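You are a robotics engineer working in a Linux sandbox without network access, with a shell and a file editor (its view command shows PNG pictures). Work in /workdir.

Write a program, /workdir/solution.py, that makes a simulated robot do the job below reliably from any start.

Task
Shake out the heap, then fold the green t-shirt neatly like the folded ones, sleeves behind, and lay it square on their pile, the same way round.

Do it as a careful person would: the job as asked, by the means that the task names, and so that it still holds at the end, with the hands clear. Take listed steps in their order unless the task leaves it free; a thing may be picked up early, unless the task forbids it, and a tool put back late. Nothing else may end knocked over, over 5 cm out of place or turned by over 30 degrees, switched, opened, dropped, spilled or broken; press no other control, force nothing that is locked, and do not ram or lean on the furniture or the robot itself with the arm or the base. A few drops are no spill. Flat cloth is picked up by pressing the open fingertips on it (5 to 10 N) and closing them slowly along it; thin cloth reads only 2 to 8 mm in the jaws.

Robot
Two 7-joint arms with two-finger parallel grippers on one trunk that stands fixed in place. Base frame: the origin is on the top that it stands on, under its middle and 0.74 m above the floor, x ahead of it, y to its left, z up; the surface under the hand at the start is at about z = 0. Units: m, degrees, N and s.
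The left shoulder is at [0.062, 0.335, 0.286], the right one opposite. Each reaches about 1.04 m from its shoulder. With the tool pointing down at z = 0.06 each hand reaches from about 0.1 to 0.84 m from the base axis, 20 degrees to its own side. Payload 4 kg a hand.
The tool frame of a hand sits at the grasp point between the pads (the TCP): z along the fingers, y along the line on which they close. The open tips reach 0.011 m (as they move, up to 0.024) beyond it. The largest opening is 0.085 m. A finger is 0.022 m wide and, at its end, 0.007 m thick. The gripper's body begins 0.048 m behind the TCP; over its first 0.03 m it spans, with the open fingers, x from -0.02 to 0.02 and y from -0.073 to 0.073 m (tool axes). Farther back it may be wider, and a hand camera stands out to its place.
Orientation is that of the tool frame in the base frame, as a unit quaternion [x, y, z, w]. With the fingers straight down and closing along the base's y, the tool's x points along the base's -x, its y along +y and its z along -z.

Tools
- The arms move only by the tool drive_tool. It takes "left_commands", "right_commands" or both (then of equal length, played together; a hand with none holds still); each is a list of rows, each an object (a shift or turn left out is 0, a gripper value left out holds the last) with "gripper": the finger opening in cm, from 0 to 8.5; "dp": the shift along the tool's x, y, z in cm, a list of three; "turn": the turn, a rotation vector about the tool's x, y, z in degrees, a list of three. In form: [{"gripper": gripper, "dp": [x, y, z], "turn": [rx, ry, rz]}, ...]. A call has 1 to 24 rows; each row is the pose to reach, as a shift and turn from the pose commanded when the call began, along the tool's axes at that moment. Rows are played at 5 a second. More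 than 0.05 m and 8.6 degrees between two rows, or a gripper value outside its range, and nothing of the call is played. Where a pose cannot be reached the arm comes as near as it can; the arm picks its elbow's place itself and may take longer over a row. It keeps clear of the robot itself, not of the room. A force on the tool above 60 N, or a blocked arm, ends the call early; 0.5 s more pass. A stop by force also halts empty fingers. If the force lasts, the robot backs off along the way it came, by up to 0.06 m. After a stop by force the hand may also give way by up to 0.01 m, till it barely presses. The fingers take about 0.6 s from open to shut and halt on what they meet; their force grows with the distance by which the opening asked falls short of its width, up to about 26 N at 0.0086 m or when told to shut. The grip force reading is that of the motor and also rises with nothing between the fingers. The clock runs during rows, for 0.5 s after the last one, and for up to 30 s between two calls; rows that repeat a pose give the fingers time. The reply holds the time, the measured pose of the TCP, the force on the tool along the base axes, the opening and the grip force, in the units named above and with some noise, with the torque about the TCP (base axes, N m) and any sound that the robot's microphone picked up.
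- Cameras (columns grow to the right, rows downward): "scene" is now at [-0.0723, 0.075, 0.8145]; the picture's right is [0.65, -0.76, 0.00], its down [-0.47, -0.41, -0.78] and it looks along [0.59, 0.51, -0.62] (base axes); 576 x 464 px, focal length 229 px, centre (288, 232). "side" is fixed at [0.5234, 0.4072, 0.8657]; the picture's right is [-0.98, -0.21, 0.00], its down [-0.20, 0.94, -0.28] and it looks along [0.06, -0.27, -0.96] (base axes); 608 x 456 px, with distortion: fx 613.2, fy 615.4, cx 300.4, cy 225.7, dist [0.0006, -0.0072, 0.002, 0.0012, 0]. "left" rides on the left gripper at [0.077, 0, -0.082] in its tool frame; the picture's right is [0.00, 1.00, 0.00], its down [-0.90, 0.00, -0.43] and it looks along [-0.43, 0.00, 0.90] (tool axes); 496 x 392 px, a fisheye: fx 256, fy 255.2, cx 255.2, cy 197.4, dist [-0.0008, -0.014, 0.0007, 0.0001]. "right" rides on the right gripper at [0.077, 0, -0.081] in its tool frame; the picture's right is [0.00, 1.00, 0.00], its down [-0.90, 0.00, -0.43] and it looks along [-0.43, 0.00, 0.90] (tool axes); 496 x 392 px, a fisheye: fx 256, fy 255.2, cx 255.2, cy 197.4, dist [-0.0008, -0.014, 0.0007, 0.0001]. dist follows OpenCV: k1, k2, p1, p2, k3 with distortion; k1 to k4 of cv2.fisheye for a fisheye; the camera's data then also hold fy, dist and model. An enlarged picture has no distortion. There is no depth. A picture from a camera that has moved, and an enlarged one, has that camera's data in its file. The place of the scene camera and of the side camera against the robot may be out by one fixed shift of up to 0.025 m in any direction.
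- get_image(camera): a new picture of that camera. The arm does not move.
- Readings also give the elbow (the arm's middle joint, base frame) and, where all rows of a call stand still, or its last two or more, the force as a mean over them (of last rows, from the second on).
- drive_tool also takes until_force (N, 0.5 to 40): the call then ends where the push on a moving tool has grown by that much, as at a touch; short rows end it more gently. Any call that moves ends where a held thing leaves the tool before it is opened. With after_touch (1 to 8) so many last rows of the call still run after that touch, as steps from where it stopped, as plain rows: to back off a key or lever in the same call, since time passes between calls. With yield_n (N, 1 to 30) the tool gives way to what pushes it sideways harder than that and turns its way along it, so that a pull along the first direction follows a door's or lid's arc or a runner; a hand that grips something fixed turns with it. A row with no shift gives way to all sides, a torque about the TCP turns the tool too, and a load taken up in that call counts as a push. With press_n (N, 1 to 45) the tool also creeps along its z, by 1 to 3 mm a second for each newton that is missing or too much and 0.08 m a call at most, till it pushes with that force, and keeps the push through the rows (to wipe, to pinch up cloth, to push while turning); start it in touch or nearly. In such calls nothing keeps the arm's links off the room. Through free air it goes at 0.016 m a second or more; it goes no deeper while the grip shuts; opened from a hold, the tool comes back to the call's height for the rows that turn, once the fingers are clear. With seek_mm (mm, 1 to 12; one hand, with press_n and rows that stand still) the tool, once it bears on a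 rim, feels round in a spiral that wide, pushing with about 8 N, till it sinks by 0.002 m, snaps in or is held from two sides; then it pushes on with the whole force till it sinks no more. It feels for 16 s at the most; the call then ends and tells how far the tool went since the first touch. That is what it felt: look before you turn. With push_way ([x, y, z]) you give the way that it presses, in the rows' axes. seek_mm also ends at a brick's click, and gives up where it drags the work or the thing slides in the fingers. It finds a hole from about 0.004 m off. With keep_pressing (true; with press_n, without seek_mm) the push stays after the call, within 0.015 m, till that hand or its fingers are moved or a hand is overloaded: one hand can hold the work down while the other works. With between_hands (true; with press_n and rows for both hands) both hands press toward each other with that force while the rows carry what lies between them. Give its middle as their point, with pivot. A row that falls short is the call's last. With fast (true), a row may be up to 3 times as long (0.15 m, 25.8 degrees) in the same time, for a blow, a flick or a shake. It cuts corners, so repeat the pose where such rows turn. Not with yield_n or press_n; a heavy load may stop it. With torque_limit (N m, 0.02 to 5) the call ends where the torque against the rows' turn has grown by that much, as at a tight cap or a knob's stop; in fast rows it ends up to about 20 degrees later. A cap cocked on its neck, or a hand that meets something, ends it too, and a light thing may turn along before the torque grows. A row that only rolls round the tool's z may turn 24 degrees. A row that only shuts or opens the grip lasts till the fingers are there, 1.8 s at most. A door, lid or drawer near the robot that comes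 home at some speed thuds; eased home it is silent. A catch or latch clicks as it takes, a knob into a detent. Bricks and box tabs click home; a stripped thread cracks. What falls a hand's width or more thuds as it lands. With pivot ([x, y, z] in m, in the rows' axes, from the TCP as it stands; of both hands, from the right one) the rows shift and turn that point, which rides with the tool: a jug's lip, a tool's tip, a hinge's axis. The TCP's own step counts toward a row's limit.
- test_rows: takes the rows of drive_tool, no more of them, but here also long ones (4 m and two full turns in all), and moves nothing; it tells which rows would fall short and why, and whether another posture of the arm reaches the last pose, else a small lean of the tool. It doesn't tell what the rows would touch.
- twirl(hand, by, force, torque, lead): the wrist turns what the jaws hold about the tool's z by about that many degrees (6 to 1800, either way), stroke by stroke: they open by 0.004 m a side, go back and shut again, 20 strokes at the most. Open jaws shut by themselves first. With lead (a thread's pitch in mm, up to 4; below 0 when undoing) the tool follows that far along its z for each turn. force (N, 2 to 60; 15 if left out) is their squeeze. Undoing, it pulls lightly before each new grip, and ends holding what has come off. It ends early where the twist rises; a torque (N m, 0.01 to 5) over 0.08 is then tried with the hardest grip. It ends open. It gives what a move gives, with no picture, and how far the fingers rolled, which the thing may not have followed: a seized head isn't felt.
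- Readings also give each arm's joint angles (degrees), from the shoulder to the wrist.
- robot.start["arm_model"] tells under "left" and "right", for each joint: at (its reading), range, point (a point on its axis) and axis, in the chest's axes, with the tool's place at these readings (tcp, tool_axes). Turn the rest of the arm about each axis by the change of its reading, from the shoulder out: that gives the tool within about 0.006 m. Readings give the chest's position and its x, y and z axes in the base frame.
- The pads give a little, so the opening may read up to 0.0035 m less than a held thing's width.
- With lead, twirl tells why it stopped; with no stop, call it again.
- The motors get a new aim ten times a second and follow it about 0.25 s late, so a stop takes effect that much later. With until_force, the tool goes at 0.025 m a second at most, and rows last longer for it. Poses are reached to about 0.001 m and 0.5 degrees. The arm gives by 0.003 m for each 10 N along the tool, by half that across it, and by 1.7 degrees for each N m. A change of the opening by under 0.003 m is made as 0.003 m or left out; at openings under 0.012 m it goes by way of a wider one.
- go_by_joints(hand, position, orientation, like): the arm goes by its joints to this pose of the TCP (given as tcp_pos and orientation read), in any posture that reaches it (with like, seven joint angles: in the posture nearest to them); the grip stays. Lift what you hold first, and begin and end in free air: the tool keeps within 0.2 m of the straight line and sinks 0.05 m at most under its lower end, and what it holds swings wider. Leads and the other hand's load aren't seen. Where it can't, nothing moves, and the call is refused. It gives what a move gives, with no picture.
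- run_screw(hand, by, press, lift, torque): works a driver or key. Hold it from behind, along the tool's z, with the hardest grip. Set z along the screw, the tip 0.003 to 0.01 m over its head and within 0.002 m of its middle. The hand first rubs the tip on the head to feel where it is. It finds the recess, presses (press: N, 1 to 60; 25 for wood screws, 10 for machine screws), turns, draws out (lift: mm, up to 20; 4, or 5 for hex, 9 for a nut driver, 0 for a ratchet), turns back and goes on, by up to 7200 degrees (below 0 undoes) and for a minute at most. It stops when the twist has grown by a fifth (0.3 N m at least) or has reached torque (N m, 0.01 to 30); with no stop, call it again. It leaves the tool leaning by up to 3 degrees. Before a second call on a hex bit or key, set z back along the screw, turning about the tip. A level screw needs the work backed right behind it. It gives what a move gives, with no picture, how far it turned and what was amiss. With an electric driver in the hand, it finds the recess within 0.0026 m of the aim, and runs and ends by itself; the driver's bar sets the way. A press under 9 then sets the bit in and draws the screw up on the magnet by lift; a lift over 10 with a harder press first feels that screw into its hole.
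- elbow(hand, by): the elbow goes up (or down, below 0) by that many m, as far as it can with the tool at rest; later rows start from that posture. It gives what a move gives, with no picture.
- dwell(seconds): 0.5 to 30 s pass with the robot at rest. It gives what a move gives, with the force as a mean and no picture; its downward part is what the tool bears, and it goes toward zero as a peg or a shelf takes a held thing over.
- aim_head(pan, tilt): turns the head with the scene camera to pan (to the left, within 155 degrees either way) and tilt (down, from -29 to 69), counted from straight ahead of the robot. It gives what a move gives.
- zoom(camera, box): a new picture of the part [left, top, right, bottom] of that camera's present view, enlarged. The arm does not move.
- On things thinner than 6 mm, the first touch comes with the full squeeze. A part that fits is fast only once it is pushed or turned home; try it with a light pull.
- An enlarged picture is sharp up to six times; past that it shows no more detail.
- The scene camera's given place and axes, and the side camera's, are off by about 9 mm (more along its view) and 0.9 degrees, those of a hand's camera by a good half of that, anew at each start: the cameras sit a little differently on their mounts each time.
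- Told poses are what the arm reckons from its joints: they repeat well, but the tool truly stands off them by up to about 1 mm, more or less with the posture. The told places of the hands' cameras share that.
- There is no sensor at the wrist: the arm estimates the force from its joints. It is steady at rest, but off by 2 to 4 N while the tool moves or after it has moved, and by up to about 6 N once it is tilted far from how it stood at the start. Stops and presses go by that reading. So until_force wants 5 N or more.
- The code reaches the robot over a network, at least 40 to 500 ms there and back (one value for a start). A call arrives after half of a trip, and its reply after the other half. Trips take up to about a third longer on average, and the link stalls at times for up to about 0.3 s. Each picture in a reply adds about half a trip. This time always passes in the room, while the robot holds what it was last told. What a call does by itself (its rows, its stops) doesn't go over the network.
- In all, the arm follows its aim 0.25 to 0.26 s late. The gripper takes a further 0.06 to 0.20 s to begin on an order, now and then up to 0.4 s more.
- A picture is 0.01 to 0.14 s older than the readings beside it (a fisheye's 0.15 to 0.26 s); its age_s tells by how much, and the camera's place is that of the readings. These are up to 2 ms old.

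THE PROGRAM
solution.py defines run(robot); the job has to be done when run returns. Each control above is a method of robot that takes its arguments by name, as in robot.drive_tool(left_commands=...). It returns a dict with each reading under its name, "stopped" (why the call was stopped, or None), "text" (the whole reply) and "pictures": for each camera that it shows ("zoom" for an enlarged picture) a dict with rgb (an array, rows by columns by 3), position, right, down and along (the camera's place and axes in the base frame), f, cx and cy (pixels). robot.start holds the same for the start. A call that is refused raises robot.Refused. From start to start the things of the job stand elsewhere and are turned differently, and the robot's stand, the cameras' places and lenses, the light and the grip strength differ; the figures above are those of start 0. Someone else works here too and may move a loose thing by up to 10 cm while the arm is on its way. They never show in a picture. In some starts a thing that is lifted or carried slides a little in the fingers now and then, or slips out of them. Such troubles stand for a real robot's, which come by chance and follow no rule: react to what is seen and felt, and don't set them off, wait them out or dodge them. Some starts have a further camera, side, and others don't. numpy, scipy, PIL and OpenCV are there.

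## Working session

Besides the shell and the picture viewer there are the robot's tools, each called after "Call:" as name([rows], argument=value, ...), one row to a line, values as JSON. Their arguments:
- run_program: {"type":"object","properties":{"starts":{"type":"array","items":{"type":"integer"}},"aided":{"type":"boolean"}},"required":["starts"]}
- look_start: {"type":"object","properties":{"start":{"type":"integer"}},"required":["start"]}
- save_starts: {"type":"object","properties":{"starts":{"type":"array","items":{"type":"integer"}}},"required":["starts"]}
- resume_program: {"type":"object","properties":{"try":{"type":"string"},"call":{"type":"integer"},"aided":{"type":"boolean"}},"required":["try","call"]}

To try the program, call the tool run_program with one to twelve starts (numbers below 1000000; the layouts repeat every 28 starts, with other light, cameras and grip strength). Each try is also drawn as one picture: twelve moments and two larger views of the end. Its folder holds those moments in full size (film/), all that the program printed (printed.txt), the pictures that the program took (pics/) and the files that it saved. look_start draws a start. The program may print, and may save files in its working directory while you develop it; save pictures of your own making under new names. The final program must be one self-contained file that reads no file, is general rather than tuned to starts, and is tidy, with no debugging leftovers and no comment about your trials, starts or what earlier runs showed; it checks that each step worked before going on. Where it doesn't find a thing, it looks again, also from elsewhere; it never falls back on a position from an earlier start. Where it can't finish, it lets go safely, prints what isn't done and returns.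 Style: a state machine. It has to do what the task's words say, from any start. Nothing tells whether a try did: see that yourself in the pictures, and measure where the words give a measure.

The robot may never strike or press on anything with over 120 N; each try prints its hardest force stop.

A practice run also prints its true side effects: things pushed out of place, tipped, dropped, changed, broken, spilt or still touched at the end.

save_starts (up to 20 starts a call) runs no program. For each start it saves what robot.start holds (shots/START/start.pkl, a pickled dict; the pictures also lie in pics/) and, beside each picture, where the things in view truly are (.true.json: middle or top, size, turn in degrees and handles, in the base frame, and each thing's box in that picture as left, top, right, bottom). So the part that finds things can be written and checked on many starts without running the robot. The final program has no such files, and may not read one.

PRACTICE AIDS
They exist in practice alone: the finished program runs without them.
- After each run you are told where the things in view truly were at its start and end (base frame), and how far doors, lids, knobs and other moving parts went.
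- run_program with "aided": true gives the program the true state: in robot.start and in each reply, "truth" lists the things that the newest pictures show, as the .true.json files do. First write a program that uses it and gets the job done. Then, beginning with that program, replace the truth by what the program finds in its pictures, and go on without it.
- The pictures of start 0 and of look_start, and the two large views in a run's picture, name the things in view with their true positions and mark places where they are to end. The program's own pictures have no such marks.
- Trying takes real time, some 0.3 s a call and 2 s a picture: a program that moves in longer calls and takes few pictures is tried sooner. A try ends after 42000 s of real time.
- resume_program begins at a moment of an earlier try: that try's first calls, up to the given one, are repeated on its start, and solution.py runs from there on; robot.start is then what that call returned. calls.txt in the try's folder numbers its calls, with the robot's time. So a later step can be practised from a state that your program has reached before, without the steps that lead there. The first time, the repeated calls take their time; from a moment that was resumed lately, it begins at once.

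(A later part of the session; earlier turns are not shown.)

Call:
run_program(starts=[162,145,148,151,154,155,157,159,165,166,144,141])

```text
start 162: the program ran to its end; ended at 593 s after 177 calls; force stops 0; side effects: none; picture: runs/016_start162/film.png
truly, at the start (base frame, m): green t-shirt middle [0.471, 0.305, 0.032], its own corners (two of the hem, then the upper outer ends) [[0.512, 0.373, 0.001], [0.478, 0.308, 0.001], [0.362, 0.32, 0.001], [0.566, 0.307, 0.001]], the middle of its top edge [0.405, 0.248, 0.005], 21% lying open; folded yellow t-shirt middle [0.188, 0.524, 0.037], turned -128.0 degrees; folded red t-shirt middle [0.193, 0.529, 0.016], turned -130.0 degrees; laundry tray middle [0.187, 0.528, 0.007], turned -129.0 degrees
truly, at the end (base frame, m): green t-shirt middle [0.185, 0.518, 0.06], its own corners (two of the hem, then the upper outer ends) [[0.342, 0.536, 0.044], [0.249, 0.41, 0.056], [0.187, 0.483, 0.059], [0.226, 0.504, 0.059]], the middle of its top edge [0.265, 0.448, 0.053], 28% lying open; folded yellow t-shirt middle [0.188, 0.522, 0.037], turned -128.0 degrees; folded red t-shirt middle [0.194, 0.527, 0.016], turned -131.0 degrees; laundry tray middle [0.188, 0.527, 0.007], turned -130.0 degrees
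truly, parts that move: brown carton left top flap turns from 90 (shut) to 0 (open) degrees: 0 at the start, 0 to 0 on the way, 0 at the end; brown carton front top flap turns from 90 (shut) to 0 (open) degrees: 0 at the start, 0 to 0 on the way, 0 at the end; brown carton back top flap turns from 90 (shut) to 0 (open) degrees: 0 at the start, 0 to 0 on the way, 0 at the end
The shirt lies folded on the pile.
clock 592.8 {'survey': 1, 'shake_out': 1, 'spread': 1, 'fold_side': 2, 'fold_hem': 1, 'draw_pack': 1, 'fetch_tray': 2, 'stack': 2, 'return_tray': 1}

start 145: the program ran to its end; ended at 640 s after 206 calls; force stops 0; side effects: none; picture: runs/016_start145/film.png
truly, at the start (base frame, m): green t-shirt middle [0.558, 0.405, 0.032], its own corners (two of the hem, then the upper outer ends) [[0.613, 0.462, 0.001], [0.565, 0.407, 0.001], [0.454, 0.443, 0.001], [0.651, 0.386, 0.001]], the middle of its top edge [0.481, 0.364, 0.005], 21% lying open; folded yellow t-shirt middle [0.319, 0.614, 0.037], turned -135.0 degrees; folded red t-shirt middle [0.319, 0.616, 0.016], turned -138.0 degrees; laundry tray middle [0.319, 0.618, 0.007], turned -136.0 degrees
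truly, at the end (base frame, m): green t-shirt middle [0.312, 0.619, 0.061], its own corners (two of the hem, then the upper outer ends) [[0.429, 0.593, 0.052], [0.342, 0.494, 0.055], [0.356, 0.602, 0.066], [0.311, 0.573, 0.066]], the middle of its top edge [0.396, 0.552, 0.05], 28% lying open; folded yellow t-shirt middle [0.321, 0.611, 0.037], turned -136.0 degrees; folded red t-shirt middle [0.321, 0.613, 0.016], turned -138.0 degrees; laundry tray middle [0.32, 0.615, 0.007], turned -137.0 degrees
truly, parts that move: brown carton left top flap turns from 90 (shut) to 0 (open) degrees: 0 at the start, 0 to 0 on the way, 0 at the end; brown carton front top flap turns from 90 (shut) to 0 (open) degrees: 0 at the start, 0 to 0 on the way, 0 at the end; brown carton back top flap turns from 90 (shut) to 0 (open) degrees: 0 at the start, 0 to 0 on the way, 0 at the end
The shirt lies folded on the pile.
clock 639.9 {'survey': 1, 'fetch': 1, 'shake_out': 1, 'spread': 3, 'fold_side': 2, 'fold_hem': 1, 'draw_pack': 1, 'fetch_tray': 1, 'stack': 1, 'return_tray': 1}

start 148: the program ran to its end; ended at 387 s after 135 calls; force stops 0; side effects: none; picture: runs/016_start148/film.png
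truly, at the start (base frame, m): green t-shirt middle [0.561, -0.124, 0.032], its own corners (two of the hem, then the upper outer ends) [[0.638, -0.104, 0.001], [0.568, -0.126, 0.001], [0.494, -0.036, 0.001], [0.629, -0.189, 0.001]], the middle of its top edge [0.474, -0.117, 0.005], 21% lying open; folded yellow t-shirt middle [0.571, 0.185, 0.037], turned 180.0 degrees; folded red t-shirt middle [0.574, 0.187, 0.016], turned 177.0 degrees; laundry tray middle [0.574, 0.188, 0.007], turned 179.0 degrees
truly, at the end (base frame, m): green t-shirt middle [0.573, 0.193, 0.063], its own corners (two of the hem, then the upper outer ends) [[0.614, 0.107, 0.049], [0.526, 0.119, 0.063], [0.613, 0.173, 0.066], [0.548, 0.161, 0.069]], the middle of its top edge [0.565, 0.083, 0.049], 26% lying open
The shirt lies folded on the pile.
clock 386.8 {'survey': 1, 'shake_out': 1, 'spread': 1, 'fold_side': 2, 'fold_hem': 1, 'fetch_tray': 1, 'stack': 1, 'return_tray': 1}

start 151: the program ran to its end; ended at 718 s after 217 calls; force stops 0; side effects: none; picture: runs/016_start151/film.png
truly, at the start (base frame, m): green t-shirt middle [0.6, 0.398, 0.032], its own corners (two of the hem, then the upper outer ends) [[0.659, 0.452, 0.001], [0.608, 0.4, 0.001], [0.5, 0.444, 0.001], [0.692, 0.373, 0.001]], the middle of its top edge [0.521, 0.363, 0.005], 21% lying open; folded yellow t-shirt middle [0.352, 0.636, 0.037], turned -142.0 degrees; folded red t-shirt middle [0.349, 0.635, 0.016], turned -144.0 degrees; laundry tray middle [0.352, 0.64, 0.007], turned -143.0 degrees
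truly, at the end (base frame, m): green t-shirt middle [0.347, 0.647, 0.061], its own corners (two of the hem, then the upper outer ends) [[0.451, 0.593, 0.057], [0.341, 0.525, 0.057], [0.376, 0.658, 0.066], [0.369, 0.621, 0.06]], the middle of its top edge [0.429, 0.571, 0.053], 26% lying open; folded yellow t-shirt middle [0.352, 0.634, 0.037], turned -143.0 degrees; folded red t-shirt middle [0.349, 0.633, 0.016], turned -145.0 degrees; laundry tray middle [0.35, 0.636, 0.007], turned -143.0 degrees
truly, parts that move: brown carton left top flap turns from 90 (shut) to 0 (open) degrees: 0 at the start, 0 to 0 on the way, 0 at the end; brown carton front top flap turns from 90 (shut) to 0 (open) degrees: 0 at the start, 0 to 0 on the way, 0 at the end; brown carton back top flap turns from 90 (shut) to 0 (open) degrees: 0 at the start, 0 to 0 on the way, 0 at the end
The shirt lies folded on the pile.
clock 717.6 {'survey': 1, 'fetch': 1, 'shake_out': 1, 'spread': 3, 'fold_side': 2, 'fold_hem': 1, 'draw_pack': 1, 'fetch_tray': 2, 'stack': 1, 'return_tray': 1}

start 154: the program ran to its end; ended at 557 s after 167 calls; force stops 0; side effects: none; picture: runs/016_start154/film.png
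truly, at the start (base frame, m): green t-shirt middle [0.546, 0.431, 0.032], its own corners (two of the hem, then the upper outer ends) [[0.617, 0.467, 0.001], [0.554, 0.43, 0.001], [0.461, 0.502, 0.001], [0.627, 0.382, 0.001]], the middle of its top edge [0.46, 0.418, 0.005], 20% lying open; folded yellow t-shirt middle [0.326, 0.643, 0.037], turned -134.0 degrees; folded red t-shirt middle [0.327, 0.646, 0.016], turned -136.0 degrees; laundry tray middle [0.326, 0.647, 0.007], turned -135.0 degrees
truly, at the end (base frame, m): green t-shirt middle [0.316, 0.651, 0.061], its own corners (two of the hem, then the upper outer ends) [[0.396, 0.623, 0.062], [0.358, 0.53, 0.052], [0.354, 0.657, 0.058], [0.352, 0.689, 0.064]], the middle of its top edge [0.392, 0.57, 0.049], 26% lying open; folded yellow t-shirt middle [0.326, 0.637, 0.037], turned -134.0 degrees; folded red t-shirt middle [0.327, 0.64, 0.016], turned -137.0 degrees; laundry tray middle [0.326, 0.641, 0.007], turned -136.0 degrees
truly, parts that move: brown carton left top flap turns from 90 (shut) to 0 (open) degrees: 0 at the start, 0 to 0 on the way, 0 at the end; brown carton front top flap turns from 90 (shut) to 0 (open) degrees: 0 at the start, 0 to 0 on the way, 0 at the end; brown carton back top flap turns from 90 (shut) to 0 (open) degrees: 0 at the start, 0 to 0 on the way, 0 at the end
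The shirt lies folded on the pile.
clock 557.3 {'survey': 1, 'fetch': 1, 'shake_out': 1, 'spread': 1, 'fold_side': 2, 'fold_hem': 1, 'draw_pack': 1, 'fetch_tray': 1, 'stack': 1, 'return_tray': 1}

start 155: the program ran to its end; ended at 557 s after 158 calls; force stops 0; side effects: none; picture: runs/016_start155/film.png
truly, at the start (base frame, m): green t-shirt middle [0.462, 0.342, 0.032], its own corners (two of the hem, then the upper outer ends) [[0.512, 0.404, 0.001], [0.469, 0.345, 0.001], [0.355, 0.373, 0.001], [0.556, 0.331, 0.001]], the middle of its top edge [0.388, 0.296, 0.005], 21% lying open; folded yellow t-shirt middle [0.227, 0.593, 0.037], turned -134.0 degrees; folded red t-shirt middle [0.228, 0.596, 0.016], turned -137.0 degrees; laundry tray middle [0.227, 0.597, 0.007], turned -135.0 degrees
truly, at the end (base frame, m): green t-shirt middle [0.214, 0.608, 0.063], its own corners (two of the hem, then the upper outer ends) [[0.316, 0.608, 0.049], [0.254, 0.506, 0.058], [0.227, 0.62, 0.052], [0.228, 0.576, 0.067]], the middle of its top edge [0.289, 0.523, 0.049], 26% lying open; folded yellow t-shirt middle [0.228, 0.593, 0.037], turned -134.0 degrees; folded red t-shirt middle [0.229, 0.597, 0.016], turned -137.0 degrees; laundry tray middle [0.228, 0.597, 0.007], turned -135.0 degrees
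truly, parts that move: brown carton left top flap turns from 90 (shut) to 0 (open) degrees: 0 at the start, 0 to 0 on the way, 0 at the end; brown carton front top flap turns from 90 (shut) to 0 (open) degrees: 0 at the start, 0 to 0 on the way, 0 at the end; brown carton back top flap turns from 90 (shut) to 0 (open) degrees: 0 at the start, 0 to 0 on the way, 0 at the end
The shirt lies folded on the pile.
clock 557.1 {'survey': 1, 'shake_out': 1, 'spread': 1, 'fold_side': 2, 'fold_hem': 1, 'draw_pack': 1, 'fetch_tray': 1, 'stack': 1, 'return_tray': 1}

start 157: the program ran to its end; ended at 518 s after 158 calls; force stops 0; side effects: none; picture: runs/016_start157/film.png
truly, at the start (base frame, m): green t-shirt middle [0.504, 0.389, 0.032], its own corners (two of the hem, then the upper outer ends) [[0.577, 0.421, 0.001], [0.511, 0.388, 0.001], [0.423, 0.464, 0.001], [0.582, 0.336, 0.001]], the middle of its top edge [0.417, 0.381, 0.005], 21% lying open; folded yellow t-shirt middle [0.245, 0.599, 0.037], turned -131.0 degrees; folded red t-shirt middle [0.249, 0.602, 0.016], turned -134.0 degrees; laundry tray middle [0.244, 0.603, 0.007], turned -132.0 degrees
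truly, at the end (base frame, m): green t-shirt middle [0.225, 0.608, 0.062], its own corners (two of the hem, then the upper outer ends) [[0.296, 0.566, 0.057], [0.282, 0.512, 0.053], [0.226, 0.589, 0.069], [0.268, 0.64, 0.058]], the middle of its top edge [0.31, 0.528, 0.049], 26% lying open; folded yellow t-shirt middle [0.243, 0.594, 0.037], turned -131.0 degrees; folded red t-shirt middle [0.247, 0.598, 0.016], turned -133.0 degrees; laundry tray middle [0.242, 0.598, 0.007], turned -132.0 degrees
truly, parts that move: brown carton left top flap turns from 90 (shut) to 0 (open) degrees: 0 at the start, 0 to 0 on the way, 0 at the end; brown carton front top flap turns from 90 (shut) to 0 (open) degrees: 0 at the start, 0 to 0 on the way, 0 at the end; brown carton back top flap turns from 90 (shut) to 0 (open) degrees: 0 at the start, 0 to 0 on the way, 0 at the end; brown carton right top flap turns from 90 (shut) to 0 (open) degrees: -0 at the start, -0 to -0 on the way, -0 at the end
The shirt lies folded on the pile.
clock 517.5 {'survey': 1, 'shake_out': 1, 'spread': 1, 'fold_side': 2, 'fold_hem': 1, 'draw_pack': 1, 'fetch_tray': 1, 'stack': 1, 'return_tray': 1}

start 159: the program ran to its end; ended at 525 s after 167 calls; force stops 0; side effects: none; picture: runs/016_start159/film.png
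truly, at the start (base frame, m): green t-shirt middle [0.592, 0.318, 0.032], its own corners (two of the hem, then the upper outer ends) [[0.661, 0.357, 0.001], [0.599, 0.318, 0.001], [0.504, 0.384, 0.001], [0.675, 0.273, 0.001]], the middle of its top edge [0.507, 0.301, 0.005], 21% lying open; folded yellow t-shirt middle [0.354, 0.587, 0.037], turned -133.0 degrees; folded red t-shirt middle [0.355, 0.59, 0.016], turned -136.0 degrees; laundry tray middle [0.354, 0.591, 0.007], turned -134.0 degrees
truly, at the end (base frame, m): green t-shirt middle [0.338, 0.604, 0.06], its own corners (two of the hem, then the upper outer ends) [[0.445, 0.577, 0.058], [0.383, 0.484, 0.058], [0.378, 0.613, 0.055], [0.34, 0.565, 0.066]], the middle of its top edge [0.417, 0.525, 0.055], 28% lying open; folded yellow t-shirt middle [0.354, 0.587, 0.037], turned -134.0 degrees; folded red t-shirt middle [0.355, 0.591, 0.016], turned -136.0 degrees; laundry tray middle [0.354, 0.592, 0.007], turned -135.0 degrees
truly, parts that move: brown carton left top flap turns from 90 (shut) to 0 (open) degrees: 0 at the start, 0 to 0 on the way, 0 at the end; brown carton front top flap turns from 90 (shut) to 0 (open) degrees: 0 at the start, 0 to 0 on the way, 0 at the end; brown carton back top flap turns from 90 (shut) to 0 (open) degrees: 0 at the start, 0 to 0 on the way, 0 at the end
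The shirt lies folded on the pile.
clock 525.1 {'survey': 1, 'fetch': 1, 'shake_out': 1, 'spread': 1, 'fold_side': 2, 'fold_hem': 1, 'draw_pack': 1, 'fetch_tray': 1, 'stack': 1, 'return_tray': 1}

start 165: the program ran to its end; ended at 389 s after 134 calls; force stops 0; side effects: none; picture: runs/016_start165/film.png
truly, at the start (base frame, m): green t-shirt middle [0.648, -0.156, 0.032], its own corners (two of the hem, then the upper outer ends) [[0.727, -0.162, 0.001], [0.654, -0.16, 0.001], [0.612, -0.051, 0.001], [0.692, -0.239, 0.001]], the middle of its top edge [0.568, -0.122, 0.005], 20% lying open; folded yellow t-shirt middle [0.595, 0.208, 0.037], turned -175.0 degrees; folded red t-shirt middle [0.601, 0.208, 0.016], turned -178.0 degrees; laundry tray middle [0.598, 0.211, 0.007], turned -176.0 degrees
truly, at the end (base frame, m): green t-shirt middle [0.595, 0.222, 0.06], its own corners (two of the hem, then the upper outer ends) [[0.661, 0.122, 0.055], [0.546, 0.12, 0.058], [0.626, 0.197, 0.063], [0.555, 0.193, 0.057]], the middle of its top edge [0.608, 0.114, 0.05], 27% lying open
The shirt lies folded on the pile.
clock 389.2 {'survey': 1, 'shake_out': 1, 'spread': 1, 'fold_side': 2, 'fold_hem': 1, 'fetch_tray': 1, 'stack': 1, 'return_tray': 1}

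start 166: the program ran to its end; ended at 669 s after 204 calls; force stops 0; side effects: none; picture: runs/016_start166/film.png
truly, at the start (base frame, m): green t-shirt middle [0.577, 0.339, 0.032], its own corners (two of the hem, then the upper outer ends) [[0.639, 0.388, 0.001], [0.585, 0.34, 0.001], [0.48, 0.391, 0.001], [0.666, 0.307, 0.001]], the middle of its top edge [0.495, 0.309, 0.005], 21% lying open; folded yellow t-shirt middle [0.285, 0.557, 0.037], turned -128.0 degrees; folded red t-shirt middle [0.29, 0.563, 0.016], turned -130.0 degrees; laundry tray middle [0.284, 0.561, 0.007], turned -129.0 degrees
truly, at the end (base frame, m): green t-shirt middle [0.276, 0.565, 0.06], its own corners (two of the hem, then the upper outer ends) [[0.394, 0.544, 0.055], [0.314, 0.442, 0.054], [0.304, 0.57, 0.058], [0.329, 0.579, 0.069]], the middle of its top edge [0.37, 0.513, 0.054], 28% lying open; folded yellow t-shirt middle [0.283, 0.552, 0.037], turned -128.0 degrees; folded red t-shirt middle [0.288, 0.558, 0.016], turned -130.0 degrees; laundry tray middle [0.282, 0.556, 0.007], turned -129.0 degrees
truly, parts that move: brown carton left top flap turns from 90 (shut) to 0 (open) degrees: 0 at the start, 0 to 0 on the way, 0 at the end; brown carton front top flap turns from 90 (shut) to 0 (open) degrees: 0 at the start, 0 to 0 on the way, 0 at the end; brown carton back top flap turns from 90 (shut) to 0 (open) degrees: 0 at the start, 0 to 0 on the way, 0 at the end
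The shirt lies folded on the pile.
clock 668.6 {'survey': 1, 'fetch': 1, 'shake_out': 1, 'spread': 3, 'fold_side': 2, 'fold_hem': 1, 'draw_pack': 1, 'fetch_tray': 1, 'stack': 1, 'return_tray': 1}

start 144: the program ran to its end; ended at 461 s after 152 calls; force stops 0; side effects: none; picture: runs/016_start144/film.png
truly, at the start (base frame, m): green t-shirt middle [0.427, 0.307, 0.032], its own corners (two of the hem, then the upper outer ends) [[0.497, 0.344, 0.001], [0.434, 0.307, 0.001], [0.341, 0.376, 0.001], [0.509, 0.26, 0.001]], the middle of its top edge [0.341, 0.293, 0.005], 21% lying open; folded yellow t-shirt middle [0.181, 0.536, 0.037], turned -142.0 degrees; folded red t-shirt middle [0.177, 0.535, 0.016], turned -145.0 degrees; laundry tray middle [0.181, 0.54, 0.007], turned -144.0 degrees
truly, at the end (base frame, m): green t-shirt middle [0.175, 0.552, 0.061], its own corners (two of the hem, then the upper outer ends) [[0.293, 0.509, 0.052], [0.201, 0.42, 0.061], [0.208, 0.564, 0.065], [0.242, 0.564, 0.06]], the middle of its top edge [0.239, 0.471, 0.052], 27% lying open; folded yellow t-shirt middle [0.18, 0.533, 0.037], turned -142.0 degrees; folded red t-shirt middle [0.177, 0.532, 0.016], turned -145.0 degrees; laundry tray middle [0.18, 0.537, 0.007], turned -143.0 degrees
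truly, parts that move: brown carton left top flap turns from 90 (shut) to 0 (open) degrees: 0 at the start, 0 to 0 on the way, 0 at the end; brown carton front top flap turns from 90 (shut) to 0 (open) degrees: 0 at the start, 0 to 0 on the way, 0 at the end; brown carton back top flap turns from 90 (shut) to 0 (open) degrees: 0 at the start, 0 to 0 on the way, 0 at the end
The shirt lies folded on the pile.
clock 461.5 {'survey': 1, 'shake_out': 1, 'spread': 1, 'fold_side': 2, 'fold_hem': 1, 'draw_pack': 1, 'fetch_tray': 1, 'stack': 1, 'return_tray': 1}

start 141: the program ran to its end; ended at 418 s after 138 calls; force stops 0; side effects: none; picture: runs/016_start141/film.png
truly, at the start (base frame, m): green t-shirt middle [0.482, -0.464, 0.032], its own corners (two of the hem, then the upper outer ends) [[0.534, -0.524, 0.001], [0.483, -0.471, 0.001], [0.53, -0.365, 0.001], [0.454, -0.554, 0.001]], the middle of its top edge [0.449, -0.383, 0.005], 20% lying open; folded yellow t-shirt middle [0.677, -0.276, 0.037], turned 138.0 degrees; folded red t-shirt middle [0.681, -0.279, 0.016], turned 135.0 degrees; laundry tray middle [0.681, -0.276, 0.007], turned 137.0 degrees
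truly, at the end (base frame, m): green t-shirt middle [0.683, -0.268, 0.061], its own corners (two of the hem, then the upper outer ends) [[0.655, -0.39, 0.055], [0.592, -0.318, 0.063], [0.676, -0.286, 0.058], [0.633, -0.252, 0.062]], the middle of its top edge [0.616, -0.357, 0.053], 27% lying open; folded yellow t-shirt middle [0.673, -0.278, 0.037], turned 137.0 degrees
The shirt lies folded on the pile.
clock 417.4 {'survey': 1, 'shake_out': 1, 'spread': 1, 'fold_side': 2, 'fold_hem': 1, 'fetch_tray': 1, 'stack': 1, 'return_tray': 1}
```

```bash
cd /workdir; grep -h RESULT runs/016_*/debug.txt | cut -c1-220; grep -c AGAIN runs/016_*/debug.txt; cat dev/res.py; cat dev/packs2.py
```

```text
RESULT 141 lay 1 err [ 0.001 -0.003  2.738] size 0.176 0.222 stray 0.011 neck 0.006 mark 1.1 beyond [0.012 0.011] shapely True call 128
RESULT 144 lay 1 err [-0.009 -0.005  4.082] size 0.186 0.219 stray 0.01 neck 0.004 mark 0.764 beyond [0.017 0.016] shapely True call 141
RESULT 145 lay 1 err [-0.003 -0.005  0.217] size 0.197 0.218 stray 0.012 neck 0.013 mark 1.524 beyond [0.008 0.011] shapely True call 195
RESULT 148 lay 1 err [-0.004 -0.002  0.381] size 0.173 0.215 stray 0.003 neck 0.008 mark 1.127 beyond [0.012 0.009] shapely True call 124
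RESULT 151 lay 1 err [-0.007 -0.004  1.91 ] size 0.178 0.222 stray 0.008 neck 0.01 mark 0.93 beyond [0.015 0.011] shapely True call 206
RESULT 154 lay 1 err [-0.002 -0.008  2.551] size 0.178 0.217 stray 0.01 neck 0.009 mark 1.045 beyond [0.012 0.018] shapely True call 156
RESULT 155 lay 1 err [-0.003 -0.011  3.986] size 0.174 0.216 stray 0.005 neck 0.019 mark 0.9 beyond [0.017 0.024] shapely True call 147
RESULT 157 lay 1 err [-0.003 -0.009  0.701] size 0.179 0.219 stray 0.004 neck 0.01 mark 1.13 beyond [0.008 0.015] shapely True call 147
RESULT 159 lay 1 err [-0.002 -0.01   2.181] size 0.19 0.222 stray 0.007 neck 0.009 mark 0.948 beyond [0.006 0.017] shapely True call 156
RESULT 162 lay 1 err [-0.012 -0.016  5.733] size 0.193 0.215 stray 0.005 neck 0.007 mark 1.309 beyond [0.024 0.033] shapely True call 141
RESULT 162 lay 1 err [-0.012 -0.016  5.757] size 0.194 0.214 stray 0.004 neck 0.007 mark 1.395 beyond [0.025 0.033] shapely True call 150
RESULT 162 lay 2 err [0.003 0.01  0.818] size 0.195 0.218 stray 0.011 neck 0.013 mark 1.3 beyond [0.008 0.016] shapely True call 165
RESULT 165 lay 1 err [ 0.001 -0.006  0.705] size 0.189 0.22 stray 0.006 neck 0.005 mark 1.339 beyond [0.003 0.011] shapely True call 123
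RESULT 166 lay 1 err [-0.005 -0.004 -0.005] size 0.191 0.221 stray 0.013 neck 0.015 mark 0.881 beyond [0.006 0.008] shapely True call 193
runs/016_start141/debug.txt:0
runs/016_start144/debug.txt:0
runs/016_start145/debug.txt:0
runs/016_start148/debug.txt:0
runs/016_start151/debug.txt:0
runs/016_start154/debug.txt:0
runs/016_start155/debug.txt:0
runs/016_start157/debug.txt:0
runs/016_start159/debug.txt:0
runs/016_start162/debug.txt:0
runs/016_start165/debug.txt:0
runs/016_start166/debug.txt:0
from new import *
# usage: res.py RUN : one line and one picture for each lay on the pile
ims=[]
for run in runs(sys.argv[1]):
    s=run.split('start')[-1]; F=files(run); seen=set(); txt=open(run+'/debug.txt').read().split('\n')
    for k,l in enumerate(txt):
        if l.startswith('TRAY'): tray=nums(l)
        if l.startswith('RESULT'):
            n=int(l.split()[-1]); key=l.split('neat')[0].split('err')[0]; t=truth(run,n).get('green t-shirt',{})
            if key in seen and 'all' not in sys.argv: continue
            seen.add(key); print(l[7:].replace('  ',' '),'top',t.get('top_z'))
            up=min((tray[4]+a for a in (0,180)),key=lambda a:abs(wrap(a-angle_of(np.array(t['top_edge_middle'][:2] if 'top_edge_middle' in t else (0,0))-tray[2:4]))))
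            ims.append(upright(F[n],tray[2:4],up,0.175,300,0.06,f"{s} #{n} lay{l.split()[3]} top {t.get('top_z')}"))
sheet(ims,6,'/workdir/view/a.jpg')
from new import *
ims=[]
for run in runs(sys.argv[1]):
    s=run.split('start')[-1]; F=files(run); txt=open(run+'/debug.txt').read().split('\n'); fresh=False
    for k,l in enumerate(txt):
        if l.startswith('STATE fold_hem'): fresh=True
        m=re.match(r'LOOK inspect_pack call (\d+)',l)
        if m and fresh and txt[k+1].startswith('PACK'):
            fresh=False; p=nums(txt[k+1]); fr=Frame(p[:2],p[2])
            im=upright(F[int(m.group(1))],fr.world((0,0.115)),fr.up,0.15,300,0.012,f"{s} {p[3]:.3f}x{p[4]:.3f} st {p[5]:.3f} n {p[6]:.3f}")
            for y in np.arange(0,0.26,0.02): cv2.line(im,(0,int(265-y*1000)),(8,int(265-y*1000)),(255,0,0) if abs(y-0.2)<1e-6 else (0,0,0),1)
            ims.append(im)
sheet(ims,6,'/workdir/view/a.jpg')
```

```bash
cd /workdir; python3 dev/res.py 016 | cut -c1-200; cp view/a.jpg view/r016.jpg; python3 dev/packs2.py 016; cp view/a.jpg view/p016.jpg
```

```text
141 lay 1 err [ 0.001 -0.003 2.738] size 0.176 0.222 stray 0.011 neck 0.006 mark 1.1 beyond [0.012 0.011] shapely True call 128 top None
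144 lay 1 err [-0.009 -0.005 4.082] size 0.186 0.219 stray 0.01 neck 0.004 mark 0.764 beyond [0.017 0.016] shapely True call 141 top None
145 lay 1 err [-0.003 -0.005 0.217] size 0.197 0.218 stray 0.012 neck 0.013 mark 1.524 beyond [0.008 0.011] shapely True call 195 top None
148 lay 1 err [-0.004 -0.002 0.381] size 0.173 0.215 stray 0.003 neck 0.008 mark 1.127 beyond [0.012 0.009] shapely True call 124 top None
151 lay 1 err [-0.007 -0.004 1.91 ] size 0.178 0.222 stray 0.008 neck 0.01 mark 0.93 beyond [0.015 0.011] shapely True call 206 top None
154 lay 1 err [-0.002 -0.008 2.551] size 0.178 0.217 stray 0.01 neck 0.009 mark 1.045 beyond [0.012 0.018] shapely True call 156 top None
155 lay 1 err [-0.003 -0.011 3.986] size 0.174 0.216 stray 0.005 neck 0.019 mark 0.9 beyond [0.017 0.024] shapely True call 147 top None
157 lay 1 err [-0.003 -0.009 0.701] size 0.179 0.219 stray 0.004 neck 0.01 mark 1.13 beyond [0.008 0.015] shapely True call 147 top None
159 lay 1 err [-0.002 -0.01  2.181] size 0.19 0.222 stray 0.007 neck 0.009 mark 0.948 beyond [0.006 0.017] shapely True call 156 top None
162 lay 1 err [-0.012 -0.016 5.733] size 0.193 0.215 stray 0.005 neck 0.007 mark 1.309 beyond [0.024 0.033] shapely True call 141 top None
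162 lay 2 err [0.003 0.01 0.818] size 0.195 0.218 stray 0.011 neck 0.013 mark 1.3 beyond [0.008 0.016] shapely True call 165 top None
165 lay 1 err [ 0.001 -0.006 0.705] size 0.189 0.22 stray 0.006 neck 0.005 mark 1.339 beyond [0.003 0.011] shapely True call 123 top None
166 lay 1 err [-0.005 -0.004 -0.005] size 0.191 0.221 stray 0.013 neck 0.015 mark 0.881 beyond [0.006 0.008] shapely True call 193 top None
```

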